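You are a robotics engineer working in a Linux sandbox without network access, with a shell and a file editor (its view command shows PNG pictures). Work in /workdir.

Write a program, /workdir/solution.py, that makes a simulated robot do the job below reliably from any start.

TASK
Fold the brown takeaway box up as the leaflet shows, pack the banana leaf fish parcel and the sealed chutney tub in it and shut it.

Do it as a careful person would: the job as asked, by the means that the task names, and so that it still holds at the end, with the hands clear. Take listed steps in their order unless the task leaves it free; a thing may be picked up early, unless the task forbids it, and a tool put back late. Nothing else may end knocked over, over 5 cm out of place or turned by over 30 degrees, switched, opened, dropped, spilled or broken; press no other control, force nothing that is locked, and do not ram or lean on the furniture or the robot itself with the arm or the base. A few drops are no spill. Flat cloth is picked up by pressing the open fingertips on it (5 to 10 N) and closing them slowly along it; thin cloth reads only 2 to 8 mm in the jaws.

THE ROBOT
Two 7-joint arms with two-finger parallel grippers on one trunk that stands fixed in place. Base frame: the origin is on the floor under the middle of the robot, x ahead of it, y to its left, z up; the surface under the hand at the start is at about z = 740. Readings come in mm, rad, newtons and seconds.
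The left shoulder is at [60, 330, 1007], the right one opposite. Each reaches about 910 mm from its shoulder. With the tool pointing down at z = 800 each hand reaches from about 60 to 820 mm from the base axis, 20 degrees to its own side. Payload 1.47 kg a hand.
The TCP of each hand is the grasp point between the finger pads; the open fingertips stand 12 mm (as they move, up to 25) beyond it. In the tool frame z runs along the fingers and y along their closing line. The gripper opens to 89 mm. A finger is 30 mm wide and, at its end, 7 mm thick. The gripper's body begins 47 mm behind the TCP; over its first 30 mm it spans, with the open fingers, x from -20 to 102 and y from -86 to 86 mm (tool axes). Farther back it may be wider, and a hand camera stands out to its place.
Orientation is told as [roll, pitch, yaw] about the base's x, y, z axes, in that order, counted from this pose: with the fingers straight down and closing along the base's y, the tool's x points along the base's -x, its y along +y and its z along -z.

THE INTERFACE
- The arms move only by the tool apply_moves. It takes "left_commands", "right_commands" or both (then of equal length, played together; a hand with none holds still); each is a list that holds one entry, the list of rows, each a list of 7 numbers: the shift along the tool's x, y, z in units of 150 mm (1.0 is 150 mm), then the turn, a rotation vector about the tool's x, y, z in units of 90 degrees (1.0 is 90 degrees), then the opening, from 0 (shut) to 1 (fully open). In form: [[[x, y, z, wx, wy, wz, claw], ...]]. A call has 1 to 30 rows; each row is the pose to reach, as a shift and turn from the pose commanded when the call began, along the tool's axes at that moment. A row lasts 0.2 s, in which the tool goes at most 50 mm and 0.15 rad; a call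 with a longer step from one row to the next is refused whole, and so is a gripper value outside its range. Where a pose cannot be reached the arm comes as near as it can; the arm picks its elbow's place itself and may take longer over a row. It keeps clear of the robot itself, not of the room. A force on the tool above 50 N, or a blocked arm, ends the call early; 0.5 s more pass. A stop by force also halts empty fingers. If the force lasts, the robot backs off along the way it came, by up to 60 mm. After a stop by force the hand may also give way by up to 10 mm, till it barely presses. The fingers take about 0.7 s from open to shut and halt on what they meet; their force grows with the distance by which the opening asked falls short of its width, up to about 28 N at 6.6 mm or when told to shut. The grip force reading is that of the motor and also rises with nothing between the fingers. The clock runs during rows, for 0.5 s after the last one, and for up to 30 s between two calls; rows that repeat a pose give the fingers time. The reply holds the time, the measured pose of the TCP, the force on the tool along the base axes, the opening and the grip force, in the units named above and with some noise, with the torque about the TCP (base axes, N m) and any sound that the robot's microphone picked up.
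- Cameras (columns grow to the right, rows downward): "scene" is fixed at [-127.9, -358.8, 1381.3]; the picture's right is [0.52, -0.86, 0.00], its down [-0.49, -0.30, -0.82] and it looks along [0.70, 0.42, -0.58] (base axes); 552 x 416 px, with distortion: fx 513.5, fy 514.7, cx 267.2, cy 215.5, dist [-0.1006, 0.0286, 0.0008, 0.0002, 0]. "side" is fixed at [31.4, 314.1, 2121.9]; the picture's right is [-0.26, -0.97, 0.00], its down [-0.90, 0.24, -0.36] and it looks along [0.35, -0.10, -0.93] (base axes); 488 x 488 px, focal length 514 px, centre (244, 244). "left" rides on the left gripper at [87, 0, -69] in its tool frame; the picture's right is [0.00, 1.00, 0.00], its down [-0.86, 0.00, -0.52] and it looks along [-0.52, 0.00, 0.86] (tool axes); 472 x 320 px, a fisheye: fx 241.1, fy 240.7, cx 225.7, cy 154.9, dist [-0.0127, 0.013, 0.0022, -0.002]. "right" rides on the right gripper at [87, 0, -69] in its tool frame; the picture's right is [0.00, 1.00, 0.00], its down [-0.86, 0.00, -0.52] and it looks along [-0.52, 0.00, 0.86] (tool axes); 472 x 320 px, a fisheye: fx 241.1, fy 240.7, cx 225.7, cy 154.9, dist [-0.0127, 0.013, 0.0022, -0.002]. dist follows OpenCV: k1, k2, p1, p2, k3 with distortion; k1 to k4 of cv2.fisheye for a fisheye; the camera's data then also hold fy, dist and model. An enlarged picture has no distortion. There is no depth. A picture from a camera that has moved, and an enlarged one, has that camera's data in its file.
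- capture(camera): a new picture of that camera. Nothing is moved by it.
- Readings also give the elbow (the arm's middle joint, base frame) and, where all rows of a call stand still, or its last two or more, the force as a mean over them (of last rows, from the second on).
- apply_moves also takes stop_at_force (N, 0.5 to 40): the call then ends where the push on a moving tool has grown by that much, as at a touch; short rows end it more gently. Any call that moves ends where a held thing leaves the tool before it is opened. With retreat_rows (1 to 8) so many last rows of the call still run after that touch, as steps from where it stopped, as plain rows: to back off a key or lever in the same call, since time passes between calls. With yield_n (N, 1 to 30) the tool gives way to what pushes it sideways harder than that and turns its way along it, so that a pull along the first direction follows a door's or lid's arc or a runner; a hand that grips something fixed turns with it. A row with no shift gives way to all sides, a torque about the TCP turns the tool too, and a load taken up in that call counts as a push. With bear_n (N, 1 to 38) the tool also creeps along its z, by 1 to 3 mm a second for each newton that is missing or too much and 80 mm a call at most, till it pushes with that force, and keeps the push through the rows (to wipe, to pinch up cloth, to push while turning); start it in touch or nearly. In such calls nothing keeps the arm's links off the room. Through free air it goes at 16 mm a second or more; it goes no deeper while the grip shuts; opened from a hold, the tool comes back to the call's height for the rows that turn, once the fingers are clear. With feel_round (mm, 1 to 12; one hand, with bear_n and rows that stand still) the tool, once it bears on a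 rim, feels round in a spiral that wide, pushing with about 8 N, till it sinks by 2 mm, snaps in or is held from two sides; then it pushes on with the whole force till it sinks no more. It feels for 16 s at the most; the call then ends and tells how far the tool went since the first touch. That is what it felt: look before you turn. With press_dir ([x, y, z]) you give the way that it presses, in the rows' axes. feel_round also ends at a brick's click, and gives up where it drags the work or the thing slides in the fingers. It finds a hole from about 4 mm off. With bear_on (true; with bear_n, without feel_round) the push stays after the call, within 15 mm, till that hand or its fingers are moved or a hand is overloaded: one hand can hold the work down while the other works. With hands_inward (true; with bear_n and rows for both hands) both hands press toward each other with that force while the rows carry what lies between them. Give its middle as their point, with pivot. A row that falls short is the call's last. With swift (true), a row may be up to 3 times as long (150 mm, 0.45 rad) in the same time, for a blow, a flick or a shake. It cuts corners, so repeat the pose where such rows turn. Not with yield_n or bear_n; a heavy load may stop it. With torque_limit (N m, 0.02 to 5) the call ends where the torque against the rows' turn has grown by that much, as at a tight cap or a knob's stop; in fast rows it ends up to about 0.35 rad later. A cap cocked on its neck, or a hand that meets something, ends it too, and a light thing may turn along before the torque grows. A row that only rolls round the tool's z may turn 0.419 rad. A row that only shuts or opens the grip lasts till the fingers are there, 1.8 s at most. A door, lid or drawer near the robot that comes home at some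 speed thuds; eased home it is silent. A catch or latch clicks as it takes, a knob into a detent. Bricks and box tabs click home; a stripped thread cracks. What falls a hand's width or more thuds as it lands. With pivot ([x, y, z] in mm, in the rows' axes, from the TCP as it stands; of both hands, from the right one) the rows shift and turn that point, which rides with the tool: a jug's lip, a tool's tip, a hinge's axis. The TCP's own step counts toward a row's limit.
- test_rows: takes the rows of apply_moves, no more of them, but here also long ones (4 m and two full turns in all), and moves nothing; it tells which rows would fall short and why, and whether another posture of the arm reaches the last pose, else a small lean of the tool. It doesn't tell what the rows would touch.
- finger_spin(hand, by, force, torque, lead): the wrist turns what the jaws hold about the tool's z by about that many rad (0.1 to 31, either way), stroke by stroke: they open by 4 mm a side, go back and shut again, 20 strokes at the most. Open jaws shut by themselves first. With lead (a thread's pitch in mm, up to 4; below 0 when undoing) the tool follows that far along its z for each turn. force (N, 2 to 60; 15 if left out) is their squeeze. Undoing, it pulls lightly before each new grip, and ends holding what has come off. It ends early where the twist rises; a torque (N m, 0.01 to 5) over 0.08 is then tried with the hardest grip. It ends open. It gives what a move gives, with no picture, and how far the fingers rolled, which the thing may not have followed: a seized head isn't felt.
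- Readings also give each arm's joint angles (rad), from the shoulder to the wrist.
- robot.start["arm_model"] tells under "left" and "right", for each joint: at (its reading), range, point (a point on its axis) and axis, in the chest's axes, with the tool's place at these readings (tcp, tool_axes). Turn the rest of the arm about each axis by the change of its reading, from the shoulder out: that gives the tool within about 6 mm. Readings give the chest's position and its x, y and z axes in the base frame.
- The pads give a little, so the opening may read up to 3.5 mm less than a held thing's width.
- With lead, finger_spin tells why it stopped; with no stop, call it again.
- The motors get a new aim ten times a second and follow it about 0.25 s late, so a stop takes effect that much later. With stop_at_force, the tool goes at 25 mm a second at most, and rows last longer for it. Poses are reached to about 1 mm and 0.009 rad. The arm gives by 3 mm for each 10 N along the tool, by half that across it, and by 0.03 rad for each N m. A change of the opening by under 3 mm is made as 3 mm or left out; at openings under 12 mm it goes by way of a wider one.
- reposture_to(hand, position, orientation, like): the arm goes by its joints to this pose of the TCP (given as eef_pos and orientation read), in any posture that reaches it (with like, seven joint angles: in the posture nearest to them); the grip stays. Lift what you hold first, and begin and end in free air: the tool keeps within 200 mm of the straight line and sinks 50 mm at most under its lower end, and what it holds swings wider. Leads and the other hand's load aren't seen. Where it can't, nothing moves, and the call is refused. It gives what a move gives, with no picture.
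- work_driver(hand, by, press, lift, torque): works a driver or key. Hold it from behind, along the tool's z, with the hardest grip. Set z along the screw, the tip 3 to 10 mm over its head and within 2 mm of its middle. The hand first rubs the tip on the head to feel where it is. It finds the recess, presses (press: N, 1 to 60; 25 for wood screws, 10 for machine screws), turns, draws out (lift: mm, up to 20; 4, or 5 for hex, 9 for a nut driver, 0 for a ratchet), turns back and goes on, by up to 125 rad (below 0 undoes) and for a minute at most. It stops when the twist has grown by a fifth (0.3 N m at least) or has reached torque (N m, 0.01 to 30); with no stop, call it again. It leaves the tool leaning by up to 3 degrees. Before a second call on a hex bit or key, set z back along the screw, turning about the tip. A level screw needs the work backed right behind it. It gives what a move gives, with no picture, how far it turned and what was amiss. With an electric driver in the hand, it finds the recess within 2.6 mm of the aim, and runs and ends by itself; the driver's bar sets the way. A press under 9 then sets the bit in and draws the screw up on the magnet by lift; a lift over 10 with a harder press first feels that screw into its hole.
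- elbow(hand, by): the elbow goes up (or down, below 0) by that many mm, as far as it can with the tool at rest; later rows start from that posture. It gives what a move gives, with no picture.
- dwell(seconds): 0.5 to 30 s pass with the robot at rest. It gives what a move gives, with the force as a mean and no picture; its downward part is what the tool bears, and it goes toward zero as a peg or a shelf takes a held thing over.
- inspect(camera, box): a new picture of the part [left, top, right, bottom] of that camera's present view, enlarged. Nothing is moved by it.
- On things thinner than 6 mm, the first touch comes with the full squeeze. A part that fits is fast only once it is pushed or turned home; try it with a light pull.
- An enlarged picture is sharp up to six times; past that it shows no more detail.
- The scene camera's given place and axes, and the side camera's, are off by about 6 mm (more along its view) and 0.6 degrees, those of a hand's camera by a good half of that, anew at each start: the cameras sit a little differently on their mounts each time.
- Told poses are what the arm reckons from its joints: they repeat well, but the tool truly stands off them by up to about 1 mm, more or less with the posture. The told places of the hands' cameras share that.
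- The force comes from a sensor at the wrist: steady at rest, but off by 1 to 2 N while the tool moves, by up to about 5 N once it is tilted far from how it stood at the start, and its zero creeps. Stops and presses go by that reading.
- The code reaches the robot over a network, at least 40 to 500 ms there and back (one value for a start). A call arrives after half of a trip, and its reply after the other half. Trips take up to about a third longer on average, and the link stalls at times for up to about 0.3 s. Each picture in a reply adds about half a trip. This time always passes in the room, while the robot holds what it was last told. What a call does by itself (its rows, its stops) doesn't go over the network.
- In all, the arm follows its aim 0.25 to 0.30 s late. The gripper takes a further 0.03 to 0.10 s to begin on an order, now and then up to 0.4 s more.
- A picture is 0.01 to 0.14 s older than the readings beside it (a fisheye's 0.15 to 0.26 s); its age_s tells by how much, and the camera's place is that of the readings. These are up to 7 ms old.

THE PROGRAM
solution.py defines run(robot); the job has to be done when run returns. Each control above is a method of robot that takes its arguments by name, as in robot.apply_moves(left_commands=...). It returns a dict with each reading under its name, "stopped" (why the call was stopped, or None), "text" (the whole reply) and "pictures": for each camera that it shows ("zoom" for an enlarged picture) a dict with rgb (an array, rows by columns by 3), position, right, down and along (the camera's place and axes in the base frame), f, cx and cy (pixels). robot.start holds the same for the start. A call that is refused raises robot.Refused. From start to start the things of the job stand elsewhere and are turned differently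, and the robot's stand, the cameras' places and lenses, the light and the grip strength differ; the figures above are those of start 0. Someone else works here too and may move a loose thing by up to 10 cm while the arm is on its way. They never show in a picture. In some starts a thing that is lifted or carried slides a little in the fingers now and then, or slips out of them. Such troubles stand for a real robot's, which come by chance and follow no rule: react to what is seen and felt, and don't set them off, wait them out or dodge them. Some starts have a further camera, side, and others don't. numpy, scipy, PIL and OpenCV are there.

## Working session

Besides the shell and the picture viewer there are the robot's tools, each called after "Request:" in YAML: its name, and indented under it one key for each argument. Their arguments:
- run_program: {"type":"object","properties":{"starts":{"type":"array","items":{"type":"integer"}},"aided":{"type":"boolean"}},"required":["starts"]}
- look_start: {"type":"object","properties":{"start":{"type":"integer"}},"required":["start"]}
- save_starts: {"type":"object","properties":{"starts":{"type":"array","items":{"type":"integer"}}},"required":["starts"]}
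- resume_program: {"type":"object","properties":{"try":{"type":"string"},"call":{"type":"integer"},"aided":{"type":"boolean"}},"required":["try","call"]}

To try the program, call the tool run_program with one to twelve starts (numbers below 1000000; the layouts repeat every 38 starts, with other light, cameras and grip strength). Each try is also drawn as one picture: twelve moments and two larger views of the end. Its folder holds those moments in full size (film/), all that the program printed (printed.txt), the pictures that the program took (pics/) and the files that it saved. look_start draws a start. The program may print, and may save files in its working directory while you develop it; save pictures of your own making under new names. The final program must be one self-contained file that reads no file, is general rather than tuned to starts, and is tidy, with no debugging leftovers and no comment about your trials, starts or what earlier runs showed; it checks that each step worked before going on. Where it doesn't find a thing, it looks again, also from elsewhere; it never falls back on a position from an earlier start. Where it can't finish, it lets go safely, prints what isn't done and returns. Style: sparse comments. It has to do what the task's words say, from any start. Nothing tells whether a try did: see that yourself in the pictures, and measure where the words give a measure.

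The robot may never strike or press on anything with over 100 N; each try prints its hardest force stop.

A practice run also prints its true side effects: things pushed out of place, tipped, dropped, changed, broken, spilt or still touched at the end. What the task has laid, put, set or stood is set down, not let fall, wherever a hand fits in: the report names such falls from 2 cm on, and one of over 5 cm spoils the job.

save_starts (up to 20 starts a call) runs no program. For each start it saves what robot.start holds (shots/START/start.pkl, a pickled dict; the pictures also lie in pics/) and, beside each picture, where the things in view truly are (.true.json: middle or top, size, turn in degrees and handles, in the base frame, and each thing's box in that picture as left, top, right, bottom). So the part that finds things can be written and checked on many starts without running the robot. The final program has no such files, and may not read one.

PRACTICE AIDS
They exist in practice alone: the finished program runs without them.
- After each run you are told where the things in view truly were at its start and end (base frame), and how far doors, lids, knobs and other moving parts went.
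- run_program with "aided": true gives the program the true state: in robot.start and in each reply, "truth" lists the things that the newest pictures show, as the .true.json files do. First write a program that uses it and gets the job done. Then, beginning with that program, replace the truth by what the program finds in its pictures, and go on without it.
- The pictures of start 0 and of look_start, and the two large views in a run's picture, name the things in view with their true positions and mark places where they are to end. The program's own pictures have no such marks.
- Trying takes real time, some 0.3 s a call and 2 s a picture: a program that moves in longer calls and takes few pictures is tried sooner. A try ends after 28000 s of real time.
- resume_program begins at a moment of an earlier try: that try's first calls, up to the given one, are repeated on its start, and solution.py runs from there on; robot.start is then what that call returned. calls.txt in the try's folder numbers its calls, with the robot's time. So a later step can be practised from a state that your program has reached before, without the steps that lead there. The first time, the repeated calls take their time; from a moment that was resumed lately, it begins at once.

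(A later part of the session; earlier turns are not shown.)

Request:
run_program:
  starts: [56,57,58,59,61,62,63,64,65]
  aided: true

```text
start 56: the program ran to its end; ended at 841 s after 314 calls; force stops 0; side effects: none; picture: runs/063_start56/film.png
truly, at the start (base frame, mm): brown takeaway box middle [406.0, 171.0, 741.0], turned -62.0 degrees; banana leaf fish parcel middle [542.0, -97.0, 758.0], turned -13.0 degrees; brown takeaway box inside top [407.0, 172.0, 743.0], turned -62.0 degrees; sealed chutney tub middle [520.0, -191.0, 760.0], turned -13.0 degrees; small steel tray middle [533.0, -132.0, 746.0], turned -13.0 degrees; brown takeaway box left side middle [346.0, 281.0, 741.0], turned to 0.0 degrees (shut 90.0, open 0.0); brown takeaway box right front ear middle [366.0, 9.0, 741.0], turned to -0.0 degrees (shut 90.0, open 0.0); brown takeaway box left back ear middle [444.0, 333.0, 741.0], turned to 0.0 degrees (shut 90.0, open 0.0); brown takeaway box right side middle [465.0, 62.0, 741.0], turned to 0.0 degrees (shut 90.0, open 0.0); brown takeaway box back wall middle [504.0, 225.0, 741.0], turned to -0.0 degrees (shut 90.0, open 0.0); brown takeaway box left front ear middle [248.0, 227.0, 741.0], turned to -0.0 degrees (shut 90.0, open 0.0); brown takeaway box front wall middle [307.0, 118.0, 741.0], turned to -0.0 degrees (shut 90.0, open 0.0); brown takeaway box wall top middle [282.0, 105.0, 741.0], turned to -0.0 degrees (shut 90.0, open 0.0); brown takeaway box left lid wing middle [546.0, 377.0, 741.0], turned to 0.0 degrees (shut 90.0, open 0.0); brown takeaway box inner wall middle [258.0, 91.0, 741.0], turned to -0.0 degrees (shut 90.0, open 0.0); brown takeaway box lid middle [598.0, 275.0, 741.0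], turned to 0.0 degrees (shut 90.0, open 0.0)
truly, at the end (base frame, mm): brown takeaway box middle [395.0, 81.0, 741.0], turned -78.0 degrees; banana leaf fish parcel middle [389.0, 117.0, 757.0], turned 102.0 degrees; brown takeaway box inside top [396.0, 81.0, 743.0], turned -78.0 degrees; sealed chutney tub middle [408.0, 40.0, 759.0], turned -13.0 degrees; brown takeaway box left lid wing middle [377.0, 174.0, 772.0], turned to 89.4 degrees (shut 90.0, open 0.0); brown takeaway box left side middle [374.0, 178.0, 767.0], turned to 89.2 degrees (shut 90.0, open 0.0); brown takeaway box left front ear middle [298.0, 132.0, 767.0], turned to 89.6 degrees (shut 90.0, open 0.0); brown takeaway box wall top middle [313.0, 63.0, 792.0], turned to 84.6 degrees (shut 90.0, open 0.0); brown takeaway box lid middle [400.0, 82.0, 792.0], turned to 90.9 degrees (shut 90.0, open 0.0); brown takeaway box lid flap middle [320.0, 65.0, 771.0], turned to 89.1 degrees (shut 90.0, open 0.0); brown takeaway box inner wall middle [317.0, 64.0, 768.0], turned to 94.5 degrees (shut 90.0, open 0.0); brown takeaway box front wall middle [310.0, 63.0, 767.0], turned to 89.4 degrees (shut 90.0, open 0.0)
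truly, parts that move: brown takeaway box left side turns from 90 (shut) to 0 (open) degrees: 0 at the start, 0 to 147.1 on the way, 89.2 at the end; brown takeaway box right front ear turns from 90 (shut) to 0 (open) degrees: -0 at the start, -27.1 to 143.7 on the way, 89.6 at the end; brown takeaway box left back ear turns from 90 (shut) to 0 (open) degrees: 0 at the start, -29.2 to 144.1 on the way, 89.5 at the end; brown takeaway box right side turns from 90 (shut) to 0 (open) degrees: 0 at the start, 0 to 145.9 on the way, 89.2 at the end; brown takeaway box back wall turns from 90 (shut) to 0 (open) degrees: -0 at the start, -0.2 to 90.5 on the way, 89 at the end; brown takeaway box left front ear turns from 90 (shut) to 0 (open) degrees: -0 at the start, -29.3 to 145.4 on the way, 89.6 at the end; brown takeaway box front wall turns from 90 (shut) to 0 (open) degrees: -0 at the start, -0 to 90.6 on the way, 89.4 at the end; brown takeaway box wall top turns from 90 (shut) to 0 (open) degrees: -0 at the start, -0 to 98.4 on the way, 84.6 at the end

start 57: the program ran to its end; ended at 834 s after 304 calls; force stops 0; side effects: none; picture: runs/063_start57/film.png
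truly, at the start (base frame, mm): brown takeaway box middle [532.0, 176.0, 741.0], turned -132.0 degrees; banana leaf fish parcel middle [497.0, -127.0, 758.0], turned -83.0 degrees; brown takeaway box inside top [533.0, 175.0, 743.0], turned -132.0 degrees; sealed chutney tub middle [402.0, -140.0, 760.0], turned -83.0 degrees; brown takeaway box front wall middle [450.0, 252.0, 741.0], turned to -0.0 degrees (shut 90.0, open 0.0); brown takeaway box wall top middle [429.0, 271.0, 741.0], turned to -0.0 degrees (shut 90.0, open 0.0); brown takeaway box inner wall middle [408.0, 290.0, 741.0], turned to -0.0 degrees (shut 90.0, open 0.0); brown takeaway box left front ear middle [533.0, 344.0, 741.0], turned to -0.0 degrees (shut 90.0, open 0.0); brown takeaway box right front ear middle [365.0, 161.0, 741.0], turned to -0.0 degrees (shut 90.0, open 0.0); brown takeaway box left side middle [616.0, 268.0, 741.0], turned to 0.0 degrees (shut 90.0, open 0.0); brown takeaway box right side middle [448.0, 85.0, 741.0], turned to 0.0 degrees (shut 90.0, open 0.0); small steel tray middle [461.0, -132.0, 746.0], turned -83.0 degrees; brown takeaway box back wall middle [615.0, 101.0, 741.0], turned to -0.0 degrees (shut 90.0, open 0.0); brown takeaway box left back ear middle [698.0, 193.0, 741.0], turned to 0.0 degrees (shut 90.0, open 0.0); brown takeaway box right back ear middle [530.0, 10.0, 741.0], turned to 0.0 degrees (shut 90.0, open 0.0); brown takeaway box right lid wing middle [619.0, -57.0, 741.0], turned to 0.0 degrees (shut 90.0, open 0.0)
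truly, at the end (base frame, mm): brown takeaway box middle [402.0, 63.0, 741.0], turned -82.0 degrees; banana leaf fish parcel middle [403.0, 98.0, 757.0], turned -82.0 degrees; brown takeaway box inside top [404.0, 63.0, 743.0], turned -82.0 degrees; sealed chutney tub middle [414.0, 14.0, 759.0], turned -83.0 degrees; brown takeaway box left side middle [388.0, 161.0, 767.0], turned to 89.3 degrees (shut 90.0, open 0.0); brown takeaway box left lid wing middle [393.0, 157.0, 772.0], turned to 90.5 degrees (shut 90.0, open 0.0); brown takeaway box left front ear middle [310.0, 121.0, 767.0], turned to 89.6 degrees (shut 90.0, open 0.0); brown takeaway box left back ear middle [475.0, 145.0, 767.0], turned to 89.5 degrees (shut 90.0, open 0.0); brown takeaway box wall top middle [319.0, 51.0, 792.0], turned to 86.5 degrees (shut 90.0, open 0.0)
truly, parts that move: brown takeaway box front wall turns from 90 (shut) to 0 (open) degrees: -0 at the start, -0 to 90.6 on the way, 89.4 at the end; brown takeaway box wall top turns from 90 (shut) to 0 (open) degrees: -0 at the start, -0 to 98.4 on the way, 86.5 at the end; brown takeaway box inner wall turns from 90 (shut) to 0 (open) degrees: -0 at the start, -0 to 110.3 on the way, 92.7 at the end; brown takeaway box left front ear turns from 90 (shut) to 0 (open) degrees: -0 at the start, -25.5 to 145.8 on the way, 89.6 at the end; brown takeaway box right front ear turns from 90 (shut) to 0 (open) degrees: -0 at the start, -27.9 to 147 on the way, 89.6 at the end; brown takeaway box left side turns from 90 (shut) to 0 (open) degrees: 0 at the start, 0 to 145.4 on the way, 89.3 at the end; brown takeaway box right side turns from 90 (shut) to 0 (open) degrees: 0 at the start, 0 to 146.6 on the way, 89.7 at the end; brown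 takeaway box back wall turns from 90 (shut) to 0 (open) degrees: -0 at the start, -1 to 90.5 on the way, 87.5 at the end

start 58: the program ran to its end; ended at 982 s after 326 calls; force stops 1, the hardest at 50 N; side effects: none; picture: runs/063_start58/film.png
truly, at the start (base frame, mm): brown takeaway box middle [478.0, 181.0, 741.0], turned -11.0 degrees; banana leaf fish parcel middle [408.0, -108.0, 758.0], turned 19.0 degrees; brown takeaway box inside top [478.0, 183.0, 743.0], turned -11.0 degrees; sealed chutney tub middle [440.0, -199.0, 760.0], turned 19.0 degrees; small steel tray middle [420.0, -142.0, 746.0], turned 19.0 degrees; brown takeaway box inner wall middle [446.0, 16.0, 741.0], turned to -0.0 degrees (shut 90.0, open 0.0); brown takeaway box wall top middle [452.0, 44.0, 741.0], turned to -0.0 degrees (shut 90.0, open 0.0); brown takeaway box left side middle [356.0, 205.0, 741.0], turned to 0.0 degrees (shut 90.0, open 0.0); brown takeaway box front wall middle [457.0, 71.0, 741.0], turned to -0.0 degrees (shut 90.0, open 0.0); brown takeaway box left back ear middle [377.0, 314.0, 741.0], turned to 0.0 degrees (shut 90.0, open 0.0); brown takeaway box right front ear middle [579.0, 47.0, 741.0], turned to -0.0 degrees (shut 90.0, open 0.0); brown takeaway box back wall middle [499.0, 291.0, 741.0], turned to -0.0 degrees (shut 90.0, open 0.0); brown takeaway box left front ear middle [335.0, 94.0, 741.0], turned to -0.0 degrees (shut 90.0, open 0.0); brown takeaway box left lid wing middle [408.0, 420.0, 741.0], turned to 0.0 degrees (shut 90.0, open 0.0); brown takeaway box right side middle [600.0, 158.0, 741.0], turned to 0.0 degrees (shut 90.0, open 0.0); brown takeaway box lid middle [519.0, 396.0, 741.0], turned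 to 0.0 degrees (shut 90.0, open 0.0)
truly, at the end (base frame, mm): brown takeaway box middle [396.0, 94.0, 741.0], turned -78.0 degrees; banana leaf fish parcel middle [394.0, 128.0, 757.0], turned 102.0 degrees; brown takeaway box inside top [397.0, 94.0, 743.0], turned -78.0 degrees; sealed chutney tub middle [412.0, 48.0, 759.0], turned 20.0 degrees; brown takeaway box left lid wing middle [380.0, 187.0, 772.0], turned to 90.2 degrees (shut 90.0, open 0.0); brown takeaway box left side middle [375.0, 191.0, 767.0], turned to 89.3 degrees (shut 90.0, open 0.0); brown takeaway box left front ear middle [300.0, 146.0, 767.0], turned to 89.6 degrees (shut 90.0, open 0.0); brown takeaway box left back ear middle [463.0, 181.0, 767.0], turned to 89.4 degrees (shut 90.0, open 0.0); brown takeaway box wall top middle [314.0, 77.0, 792.0], turned to 87.3 degrees (shut 90.0, open 0.0); brown takeaway box lid middle [403.0, 96.0, 791.0], turned to 92.7 degrees (shut 90.0, open 0.0); brown takeaway box lid flap middle [322.0, 79.0, 770.0], turned to 87.0 degrees (shut 90.0, open 0.0); brown takeaway box inner wall middle [318.0, 78.0, 767.0], turned to 91.9 degrees (shut 90.0, open 0.0); brown takeaway box front wall middle [311.0, 76.0, 767.0], turned to 89.4 degrees (shut 90.0, open 0.0); small steel tray middle [420.0, -142.0, 746.0], turned 19.0 degrees
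truly, parts that move: brown takeaway box inner wall turns from 90 (shut) to 0 (open) degrees: -0 at the start, -0 to 109.8 on the way, 91.9 at the end; brown takeaway box wall top turns from 90 (shut) to 0 (open) degrees: -0 at the start, -0 to 98.4 on the way, 87.3 at the end; brown takeaway box left side turns from 90 (shut) to 0 (open) degrees: 0 at the start, 0 to 145.3 on the way, 89.3 at the end; brown takeaway box front wall turns from 90 (shut) to 0 (open) degrees: -0 at the start, -0 to 90.8 on the way, 89.4 at the end; brown takeaway box left back ear turns from 90 (shut) to 0 (open) degrees: 0 at the start, -25.4 to 142.3 on the way, 89.4 at the end; brown takeaway box right front ear turns from 90 (shut) to 0 (open) degrees: -0 at the start, -26 to 145.1 on the way, 89.6 at the end; brown takeaway box back wall turns from 90 (shut) to 0 (open) degrees: -0 at the start, -0.2 to 90.5 on the way, 87.5 at the end; brown takeaway box left front ear turns from 90 (shut) to 0 (open) degrees: -0 at the start, -25.4 to 144 on the way, 89.6 at the end
first side: stopped in row 20 (left hand): the force on the tool passed its limit at 50 N (the readings are from after the stop); the commanded pose is now the measured one

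start 59: the program ran to its end; ended at 821 s after 310 calls; force stops 0; side effects: none; picture: runs/063_start59/film.png
truly, at the start (base frame, mm): brown takeaway box middle [509.0, 209.0, 741.0], turned -114.0 degrees; banana leaf fish parcel middle [518.0, -126.0, 758.0], turned 15.0 degrees; brown takeaway box inside top [510.0, 208.0, 743.0], turned -114.0 degrees; sealed chutney tub middle [543.0, -219.0, 760.0], turned 15.0 degrees; small steel tray middle [528.0, -161.0, 746.0], turned 15.0 degrees; brown takeaway box left front ear middle [455.0, 368.0, 741.0], turned to -0.0 degrees (shut 90.0, open 0.0); brown takeaway box left side middle [558.0, 323.0, 741.0], turned to 0.0 degrees (shut 90.0, open 0.0); brown takeaway box front wall middle [406.0, 254.0, 741.0], turned to -0.0 degrees (shut 90.0, open 0.0); brown takeaway box wall top middle [380.0, 265.0, 741.0], turned to -0.0 degrees (shut 90.0, open 0.0); brown takeaway box inner wall middle [355.0, 276.0, 741.0], turned to -0.0 degrees (shut 90.0, open 0.0); brown takeaway box left back ear middle [660.0, 278.0, 741.0], turned to 0.0 degrees (shut 90.0, open 0.0); brown takeaway box back wall middle [611.0, 165.0, 741.0], turned to -0.0 degrees (shut 90.0, open 0.0); brown takeaway box right back ear middle [561.0, 51.0, 741.0], turned to 0.0 degrees (shut 90.0, open 0.0); brown takeaway box right side middle [459.0, 95.0, 741.0], turned to 0.0 degrees (shut 90.0, open 0.0); brown takeaway box right front ear middle [356.0, 140.0, 741.0], turned to -0.0 degrees (shut 90.0, open 0.0); brown takeaway box right lid wing middle [666.0, 16.0, 741.0], turned to 0.0 degrees (shut 90.0, open 0.0)
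truly, at the end (base frame, mm): brown takeaway box middle [401.0, 60.0, 741.0], turned -82.0 degrees; banana leaf fish parcel middle [399.0, 98.0, 757.0], turned 98.0 degrees; brown takeaway box inside top [403.0, 61.0, 743.0], turned -82.0 degrees; sealed chutney tub middle [411.0, 18.0, 759.0], turned 15.0 degrees; brown takeaway box left lid wing middle [392.0, 155.0, 772.0], turned to 89.9 degrees (shut 90.0, open 0.0); brown takeaway box left side middle [388.0, 159.0, 767.0], turned to 89.2 degrees (shut 90.0, open 0.0); brown takeaway box left front ear middle [309.0, 119.0, 767.0], turned to 89.6 degrees (shut 90.0, open 0.0); brown takeaway box left back ear middle [474.0, 142.0, 767.0], turned to 89.4 degrees (shut 90.0, open 0.0); brown takeaway box wall top middle [319.0, 49.0, 792.0], turned to 85.1 degrees (shut 90.0, open 0.0)
truly, parts that move: brown takeaway box left front ear turns from 90 (shut) to 0 (open) degrees: -0 at the start, -25.9 to 144.2 on the way, 89.6 at the end; brown takeaway box left side turns from 90 (shut) to 0 (open) degrees: 0 at the start, 0 to 145.5 on the way, 89.2 at the end; brown takeaway box front wall turns from 90 (shut) to 0 (open) degrees: -0 at the start, -0 to 90.8 on the way, 89.4 at the end; brown takeaway box wall top turns from 90 (shut) to 0 (open) degrees: -0 at the start, -0 to 98.2 on the way, 85.1 at the end; brown takeaway box inner wall turns from 90 (shut) to 0 (open) degrees: -0 at the start, -0 to 110.1 on the way, 94.1 at the end; brown takeaway box left back ear turns from 90 (shut) to 0 (open) degrees: 0 at the start, -25.9 to 143.3 on the way, 89.4 at the end; brown takeaway box back wall turns from 90 (shut) to 0 (open) degrees: -0 at the start, -1 to 90.5 on the way, 87.4 at the end; brown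 takeaway box right back ear turns from 90 (shut) to 0 (open) degrees: 0 at the start, -27.6 to 142.1 on the way, 89.4 at the end

start 61: the program ran to its end; ended at 970 s after 315 calls; force stops 0; side effects: none; picture: runs/063_start61/film.png
truly, at the start (base frame, mm): brown takeaway box middle [466.0, -9.0, 741.0], turned -87.0 degrees; banana leaf fish parcel middle [488.0, -283.0, 758.0], turned 25.0 degrees; brown takeaway box inside top [468.0, -9.0, 743.0], turned -87.0 degrees; sealed chutney tub middle [528.0, -370.0, 760.0], turned 25.0 degrees; small steel tray middle [503.0, -316.0, 746.0], turned 25.0 degrees; brown takeaway box left side middle [460.0, 115.0, 741.0], turned to 0.0 degrees (shut 90.0, open 0.0); brown takeaway box front wall middle [354.0, -15.0, 741.0], turned to -0.0 degrees (shut 90.0, open 0.0); brown takeaway box back wall middle [578.0, -3.0, 741.0], turned to -0.0 degrees (shut 90.0, open 0.0); brown takeaway box left front ear middle [347.0, 109.0, 741.0], turned to -0.0 degrees (shut 90.0, open 0.0); brown takeaway box wall top middle [326.0, -16.0, 741.0], turned to -0.0 degrees (shut 90.0, open 0.0); brown takeaway box left back ear middle [571.0, 121.0, 741.0], turned to 0.0 degrees (shut 90.0, open 0.0); brown takeaway box right side middle [472.0, -133.0, 741.0], turned to 0.0 degrees (shut 90.0, open 0.0); brown takeaway box inner wall middle [298.0, -17.0, 741.0], turned to -0.0 degrees (shut 90.0, open 0.0); yellow napkin middle [661.0, -559.0, 746.0], its own corners [[587.0, -558.0, 741.0], [484.0, -654.0, 742.0], [671.0, -497.0, 742.0], [855.0, -493.0, 749.0]], 54% lying open; brown takeaway box right front ear middle [360.0, -138.0, 741.0], turned to -0.0 degrees (shut 90.0, open 0.0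); brown takeaway box right back ear middle [583.0, -127.0, 741.0], turned to 0.0 degrees (shut 90.0, open 0.0)
truly, at the end (base frame, mm): brown takeaway box middle [403.0, 60.0, 741.0], turned -82.0 degrees; banana leaf fish parcel middle [409.0, 97.0, 757.0], turned 97.0 degrees; brown takeaway box inside top [405.0, 60.0, 743.0], turned -82.0 degrees; sealed chutney tub middle [416.0, 12.0, 759.0], turned 24.0 degrees; brown takeaway box left side middle [390.0, 158.0, 767.0], turned to 89.3 degrees (shut 90.0, open 0.0); brown takeaway box left lid wing middle [394.0, 154.0, 772.0], turned to 89.4 degrees (shut 90.0, open 0.0); small steel tray middle [503.0, -316.0, 746.0], turned 25.0 degrees; brown takeaway box left front ear middle [311.0, 118.0, 767.0], turned to 89.6 degrees (shut 90.0, open 0.0); brown takeaway box left back ear middle [476.0, 142.0, 767.0], turned to 89.5 degrees (shut 90.0, open 0.0); brown takeaway box wall top middle [321.0, 49.0, 792.0], turned to 85.1 degrees (shut 90.0, open 0.0)
truly, parts that move: brown takeaway box left side turns from 90 (shut) to 0 (open) degrees: 0 at the start, 0 to 145.9 on the way, 89.3 at the end; brown takeaway box front wall turns from 90 (shut) to 0 (open) degrees: -0 at the start, -0 to 90.6 on the way, 89.4 at the end; brown takeaway box back wall turns from 90 (shut) to 0 (open) degrees: -0 at the start, -0.1 to 90.5 on the way, 87.5 at the end; brown takeaway box left front ear turns from 90 (shut) to 0 (open) degrees: -0 at the start, -27.1 to 147.3 on the way, 89.6 at the end; brown takeaway box wall top turns from 90 (shut) to 0 (open) degrees: -0 at the start, -0 to 98.5 on the way, 85.1 at the end; brown takeaway box left back ear turns from 90 (shut) to 0 (open) degrees: 0 at the start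, -27.1 to 144.3 on the way, 89.5 at the end; brown takeaway box right side turns from 90 (shut) to 0 (open) degrees: 0 at the start, 0 to 145.2 on the way, 89.3 at the end; brown takeaway box inner wall turns from 90 (shut) to 0 (open) degrees: -0 at the start, -0 to 111.1 on the way, 94.1 at the end

start 62: the program ran to its end; ended at 932 s after 335 calls; force stops 1, the hardest at 50 N; side effects: none; picture: runs/063_start62/film.png
truly, at the start (base frame, mm): brown takeaway box middle [460.0, 185.0, 741.0], turned -97.0 degrees; banana leaf fish parcel middle [430.0, -135.0, 758.0], turned 147.0 degrees; brown takeaway box inside top [462.0, 185.0, 743.0], turned -97.0 degrees; sealed chutney tub middle [482.0, -55.0, 760.0], turned 147.0 degrees; brown takeaway box left side middle [474.0, 308.0, 741.0], turned to 0.0 degrees (shut 90.0, open 0.0); small steel tray middle [450.0, -105.0, 746.0], turned 147.0 degrees; brown takeaway box left back ear middle [585.0, 295.0, 741.0], turned to 0.0 degrees (shut 90.0, open 0.0); brown takeaway box left front ear middle [363.0, 321.0, 741.0], turned to -0.0 degrees (shut 90.0, open 0.0); brown takeaway box back wall middle [571.0, 172.0, 741.0], turned to -0.0 degrees (shut 90.0, open 0.0); brown takeaway box front wall middle [349.0, 198.0, 741.0], turned to -0.0 degrees (shut 90.0, open 0.0); brown takeaway box wall top middle [321.0, 201.0, 741.0], turned to -0.0 degrees (shut 90.0, open 0.0); brown takeaway box inner wall middle [293.0, 205.0, 741.0], turned to -0.0 degrees (shut 90.0, open 0.0); brown takeaway box right side middle [445.0, 62.0, 741.0], turned to 0.0 degrees (shut 90.0, open 0.0); brown takeaway box left lid wing middle [693.0, 272.0, 741.0], turned to 0.0 degrees (shut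 90.0, open 0.0); brown takeaway box lid middle [677.0, 159.0, 741.0], turned to 0.0 degrees (shut 90.0, open 0.0); brown takeaway box right back ear middle [556.0, 49.0, 741.0], turned to 0.0 degrees (shut 90.0, open 0.0)
truly, at the end (base frame, mm): brown takeaway box middle [392.0, 123.0, 741.0], turned -74.0 degrees; banana leaf fish parcel middle [387.0, 156.0, 757.0], turned -74.0 degrees; brown takeaway box inside top [394.0, 124.0, 743.0], turned -74.0 degrees; sealed chutney tub middle [409.0, 81.0, 759.0], turned 151.0 degrees; brown takeaway box left lid wing middle [369.0, 215.0, 772.0], turned to 90.0 degrees (shut 90.0, open 0.0); brown takeaway box left side middle [365.0, 219.0, 767.0], turned to 89.2 degrees (shut 90.0, open 0.0); brown takeaway box left front ear middle [293.0, 168.0, 767.0], turned to 89.6 degrees (shut 90.0, open 0.0); brown takeaway box left back ear middle [453.0, 215.0, 767.0], turned to 89.5 degrees (shut 90.0, open 0.0); brown takeaway box lid middle [398.0, 125.0, 791.0], turned to 91.9 degrees (shut 90.0, open 0.0); brown takeaway box wall top middle [312.0, 100.0, 792.0], turned to 82.9 degrees (shut 90.0, open 0.0); brown takeaway box lid flap middle [320.0, 103.0, 771.0], turned to 87.9 degrees (shut 90.0, open 0.0); brown takeaway box inner wall middle [316.0, 102.0, 768.0], turned to 96.3 degrees (shut 90.0, open 0.0); brown takeaway box front wall middle [309.0, 100.0, 767.0], turned to 89.5 degrees (shut 90.0, open 0.0); brown takeaway box back wall middle [476.0, 147.0, 767.0], turned to 88.1 degrees (shut 90.0, open 0.0)
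truly, parts that move: brown takeaway box left side turns from 90 (shut) to 0 (open) degrees: 0 at the start, 0 to 146.1 on the way, 89.2 at the end; brown takeaway box left back ear turns from 90 (shut) to 0 (open) degrees: 0 at the start, -27.6 to 141.8 on the way, 89.5 at the end; brown takeaway box left front ear turns from 90 (shut) to 0 (open) degrees: -0 at the start, -27.7 to 147.8 on the way, 89.6 at the end; brown takeaway box back wall turns from 90 (shut) to 0 (open) degrees: -0 at the start, -0.2 to 90.5 on the way, 88.1 at the end; brown takeaway box front wall turns from 90 (shut) to 0 (open) degrees: -0 at the start, -0 to 90.7 on the way, 89.5 at the end; brown takeaway box wall top turns from 90 (shut) to 0 (open) degrees: -0 at the start, -0 to 98.5 on the way, 82.9 at the end; brown takeaway box inner wall turns from 90 (shut) to 0 (open) degrees: -0 at the start, -0 to 110 on the way, 96.3 at the end; brown takeaway box right side turns from 90 (shut) to 0 (open) degrees: 0 at the start, 0 to 144.7 on the way, 89.2 at the end
front wall: stopped in row 10 (left hand): the force on the tool passed its limit at 50 N (the readings are from after the stop); the commanded pose is now the measured one

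start 63: the program ran to its end; ended at 850 s after 316 calls; force stops 0; side effects: none; picture: runs/063_start63/film.png
truly, at the start (base frame, mm): brown takeaway box middle [411.0, 28.0, 741.0], turned -85.0 degrees; banana leaf fish parcel middle [346.0, -302.0, 758.0], turned 146.0 degrees; brown takeaway box inside top [413.0, 28.0, 743.0], turned -85.0 degrees; sealed chutney tub middle [400.0, -223.0, 760.0], turned 146.0 degrees; brown takeaway box front wall middle [300.0, 18.0, 741.0], turned to -0.0 degrees (shut 90.0, open 0.0); brown takeaway box left side middle [400.0, 152.0, 741.0], turned to 0.0 degrees (shut 90.0, open 0.0); brown takeaway box wall top middle [272.0, 16.0, 741.0], turned to -0.0 degrees (shut 90.0, open 0.0); brown takeaway box back wall middle [523.0, 38.0, 741.0], turned to -0.0 degrees (shut 90.0, open 0.0); brown takeaway box left front ear middle [288.0, 142.0, 741.0], turned to -0.0 degrees (shut 90.0, open 0.0); brown takeaway box inner wall middle [244.0, 13.0, 741.0], turned to -0.0 degrees (shut 90.0, open 0.0); brown takeaway box right side middle [422.0, -96.0, 741.0], turned to 0.0 degrees (shut 90.0, open 0.0); yellow napkin middle [611.0, -559.0, 746.0], its own corners [[537.0, -558.0, 741.0], [434.0, -654.0, 742.0], [621.0, -497.0, 742.0], [805.0, -493.0, 749.0]], 54% lying open; brown takeaway box left back ear middle [511.0, 161.0, 741.0], turned to 0.0 degrees (shut 90.0, open 0.0); brown takeaway box right front ear middle [310.0, -105.0, 741.0], turned to -0.0 degrees (shut 90.0, open 0.0); small steel tray middle [366.0, -272.0, 746.0], turned 146.0 degrees; brown takeaway box right back ear middle [533.0, -86.0, 741.0], turned to 0.0 degrees (shut 90.0, open 0.0)
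truly, at the end (base frame, mm): brown takeaway box middle [394.0, 50.0, 741.0], turned -86.0 degrees; banana leaf fish parcel middle [391.0, 86.0, 757.0], turned -86.0 degrees; brown takeaway box inside top [396.0, 50.0, 743.0], turned -86.0 degrees; sealed chutney tub middle [402.0, 10.0, 759.0], turned 146.0 degrees; small steel tray middle [366.0, -272.0, 746.0], turned 146.0 degrees; brown takeaway box left lid wing middle [391.0, 145.0, 772.0], turned to 89.8 degrees (shut 90.0, open 0.0); brown takeaway box left side middle [387.0, 149.0, 767.0], turned to 89.2 degrees (shut 90.0, open 0.0); brown takeaway box left front ear middle [306.0, 114.0, 767.0], turned to 89.6 degrees (shut 90.0, open 0.0); takeaway box leaflet middle [636.0, 422.0, 873.0], turned -69.0 degrees; brown takeaway box left back ear middle [472.0, 127.0, 767.0], turned to 89.5 degrees (shut 90.0, open 0.0); brown takeaway box wall top middle [311.0, 44.0, 792.0], turned to 85.6 degrees (shut 90.0, open 0.0)
truly, parts that move: brown takeaway box front wall turns from 90 (shut) to 0 (open) degrees: -0 at the start, -0 to 90.6 on the way, 89.4 at the end; brown takeaway box left side turns from 90 (shut) to 0 (open) degrees: 0 at the start, 0 to 146.5 on the way, 89.2 at the end; brown takeaway box wall top turns from 90 (shut) to 0 (open) degrees: -0 at the start, -0 to 98.4 on the way, 85.6 at the end; brown takeaway box back wall turns from 90 (shut) to 0 (open) degrees: -0 at the start, -0.1 to 90.5 on the way, 87.5 at the end; brown takeaway box left front ear turns from 90 (shut) to 0 (open) degrees: -0 at the start, -27.9 to 147.7 on the way, 89.6 at the end; brown takeaway box inner wall turns from 90 (shut) to 0 (open) degrees: -0 at the start, -0 to 110.3 on the way, 93.6 at the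 end; brown takeaway box right side turns from 90 (shut) to 0 (open) degrees: 0 at the start, 0 to 145.5 on the way, 89.2 at the end; brown takeaway box left back ear turns from 90 (shut) to 0 (open) degrees: 0 at the start, -27.9 to 142.8 on the way, 89.5 at the end

start 64: the program ran to its end; ended at 916 s after 336 calls; force stops 2, the hardest at 52 N; side effects: none; picture: runs/063_start64/film.png
truly, at the start (base frame, mm): brown takeaway box middle [358.0, 113.0, 741.0], turned -91.0 degrees; banana leaf fish parcel middle [484.0, -251.0, 758.0], turned -147.0 degrees; brown takeaway box inside top [360.0, 113.0, 743.0], turned -91.0 degrees; sealed chutney tub middle [432.0, -171.0, 760.0], turned -147.0 degrees; small steel tray middle [465.0, -221.0, 746.0], turned -147.0 degrees; brown takeaway box left back ear middle [472.0, 235.0, 741.0], turned to 0.0 degrees (shut 90.0, open 0.0); brown takeaway box left side middle [361.0, 237.0, 741.0], turned to 0.0 degrees (shut 90.0, open 0.0); brown takeaway box back wall middle [470.0, 111.0, 741.0], turned to -0.0 degrees (shut 90.0, open 0.0); yellow napkin middle [611.0, -510.0, 746.0], its own corners [[536.0, -508.0, 741.0], [434.0, -604.0, 742.0], [621.0, -448.0, 742.0], [805.0, -443.0, 749.0]], 54% lying open; brown takeaway box left lid wing middle [582.0, 222.0, 741.0], turned to 0.0 degrees (shut 90.0, open 0.0); brown takeaway box left front ear middle [248.0, 240.0, 741.0], turned to -0.0 degrees (shut 90.0, open 0.0); brown takeaway box lid middle [576.0, 109.0, 741.0], turned to 0.0 degrees (shut 90.0, open 0.0); brown takeaway box front wall middle [246.0, 116.0, 741.0], turned to -0.0 degrees (shut 90.0, open 0.0); brown takeaway box right back ear middle [466.0, -13.0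, 741.0], turned to 0.0 degrees (shut 90.0, open 0.0); brown takeaway box right side middle [355.0, -11.0, 741.0], turned to 0.0 degrees (shut 90.0, open 0.0); brown takeaway box wall top middle [218.0, 116.0, 741.0], turned to -0.0 degrees (shut 90.0, open 0.0)
truly, at the end (base frame, mm): brown takeaway box middle [403.0, 60.0, 741.0], turned -82.0 degrees; banana leaf fish parcel middle [399.0, 96.0, 757.0], turned -83.0 degrees; brown takeaway box inside top [405.0, 60.0, 743.0], turned -82.0 degrees; sealed chutney tub middle [414.0, 22.0, 759.0], turned -147.0 degrees; brown takeaway box left side middle [389.0, 158.0, 767.0], turned to 89.7 degrees (shut 90.0, open 0.0); brown takeaway box left lid wing middle [394.0, 154.0, 772.0], turned to 89.8 degrees (shut 90.0, open 0.0); brown takeaway box left front ear middle [311.0, 118.0, 767.0], turned to 89.6 degrees (shut 90.0, open 0.0); small steel tray middle [465.0, -221.0, 746.0], turned -147.0 degrees; brown takeaway box left back ear middle [476.0, 142.0, 767.0], turned to 89.4 degrees (shut 90.0, open 0.0); brown takeaway box wall top middle [320.0, 49.0, 792.0], turned to 85.7 degrees (shut 90.0, open 0.0)
truly, parts that move: brown takeaway box left back ear turns from 90 (shut) to 0 (open) degrees: 0 at the start, -39.3 to 145.4 on the way, 89.4 at the end; brown takeaway box left side turns from 90 (shut) to 0 (open) degrees: 0 at the start, 0 to 149.4 on the way, 89.7 at the end; brown takeaway box back wall turns from 90 (shut) to 0 (open) degrees: -0 at the start, -0.2 to 90.5 on the way, 87.5 at the end; brown takeaway box left lid wing turns from 90 (shut) to 0 (open) degrees: 0 at the start, 0 to 156.7 on the way, 89.8 at the end; brown takeaway box left front ear turns from 90 (shut) to 0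 (open) degrees: -0 at the start, -39.4 to 143.2 on the way, 89.6 at the end; brown takeaway box lid turns from 90 (shut) to 0 (open) degrees: 0 at the start, -9.5 to 92.8 on the way, 92.8 at the end; brown takeaway box front wall turns from 90 (shut) to 0 (open) degrees: -0 at the start, -0 to 90.6 on the way, 89.4 at the end; brown takeaway box right back ear turns from 90 (shut) to 0 (open) degrees: 0 at the start, -27.9 to 144.9 on the way, 89.4 at the end
first side: stopped in row 6 (left hand): the force on the tool passed its limit at 52 N (the readings are from after the stop); the commanded pose is now the measured one
first side: stopped in row 6 (left hand): the force on the tool passed its limit at 52 N (the readings are from after the stop); the commanded pose is now the measured one

start 65: the program ran to its end; ended at 896 s after 312 calls; force stops 0; side effects: none; picture: runs/063_start65/film.png
truly, at the start (base frame, mm): brown takeaway box middle [500.0, 82.0, 741.0], turned -100.0 degrees; banana leaf fish parcel middle [586.0, -229.0, 758.0], turned 5.0 degrees; brown takeaway box inside top [502.0, 82.0, 743.0], turned -100.0 degrees; sealed chutney tub middle [594.0, -325.0, 760.0], turned 5.0 degrees; small steel tray middle [589.0, -265.0, 746.0], turned 5.0 degrees; brown takeaway box front wall middle [390.0, 102.0, 741.0], turned to -0.0 degrees (shut 90.0, open 0.0); brown takeaway box wall top middle [362.0, 107.0, 741.0], turned to -0.0 degrees (shut 90.0, open 0.0); brown takeaway box inner wall middle [335.0, 112.0, 741.0], turned to -0.0 degrees (shut 90.0, open 0.0); brown takeaway box left side middle [522.0, 204.0, 741.0], turned to 0.0 degrees (shut 90.0, open 0.0); brown takeaway box left front ear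 middle [412.0, 224.0, 741.0], turned to -0.0 degrees (shut 90.0, open 0.0); brown takeaway box right side middle [478.0, -40.0, 741.0], turned to 0.0 degrees (shut 90.0, open 0.0); brown takeaway box right front ear middle [368.0, -20.0, 741.0], turned to -0.0 degrees (shut 90.0, open 0.0); brown takeaway box back wall middle [610.0, 62.0, 741.0], turned to -0.0 degrees (shut 90.0, open 0.0); brown takeaway box left back ear middle [632.0, 184.0, 741.0], turned to 0.0 degrees (shut 90.0, open 0.0); brown takeaway box right back ear middle [588.0, -60.0, 741.0], turned to 0.0 degrees (shut 90.0, open 0.0); brown takeaway box right lid wing middle [698.0, -69.0, 741.0], turned to 0.0 degrees (shut 90.0, open 0.0)
truly, at the end (base frame, mm): brown takeaway box middle [403.0, 62.0, 741.0], turned -82.0 degrees; banana leaf fish parcel middle [398.0, 96.0, 757.0], turned 98.0 degrees; brown takeaway box inside top [404.0, 62.0, 743.0], turned -82.0 degrees; sealed chutney tub middle [413.0, 18.0, 759.0], turned 4.0 degrees; brown takeaway box left lid wing middle [393.0, 156.0, 772.0], turned to 89.9 degrees (shut 90.0, open 0.0); brown takeaway box left side middle [388.0, 160.0, 767.0], turned to 89.2 degrees (shut 90.0, open 0.0); brown takeaway box left front ear middle [310.0, 119.0, 767.0], turned to 89.6 degrees (shut 90.0, open 0.0); brown takeaway box left back ear middle [475.0, 145.0, 767.0], turned to 89.5 degrees (shut 90.0, open 0.0); brown takeaway box wall top middle [320.0, 50.0, 792.0], turned to 86.3 degrees (shut 90.0, open 0.0)
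truly, parts that move: brown takeaway box front wall turns from 90 (shut) to 0 (open) degrees: -0 at the start, -0 to 90.6 on the way, 89.4 at the end; brown takeaway box wall top turns from 90 (shut) to 0 (open) degrees: -0 at the start, -0 to 98.4 on the way, 86.3 at the end; brown takeaway box inner wall turns from 90 (shut) to 0 (open) degrees: -0 at the start, -0 to 107.8 on the way, 92.9 at the end; brown takeaway box left side turns from 90 (shut) to 0 (open) degrees: 0 at the start, 0 to 146.1 on the way, 89.2 at the end; brown takeaway box left front ear turns from 90 (shut) to 0 (open) degrees: -0 at the start, -27.7 to 145.2 on the way, 89.6 at the end; brown takeaway box right side turns from 90 (shut) to 0 (open) degrees: 0 at the start, 0 to 146.6 on the way, 89.2 at the end; brown takeaway box right front ear turns from 90 (shut) to 0 (open) degrees: -0 at the start, -27.9 to 147.6 on the way, 89.6 at the end; brown takeaway box back wall turns from 90 (shut) to 0 (open) degrees: -0 at the start, -1.1 to 90.5 on the way, 87.5 at the end
```

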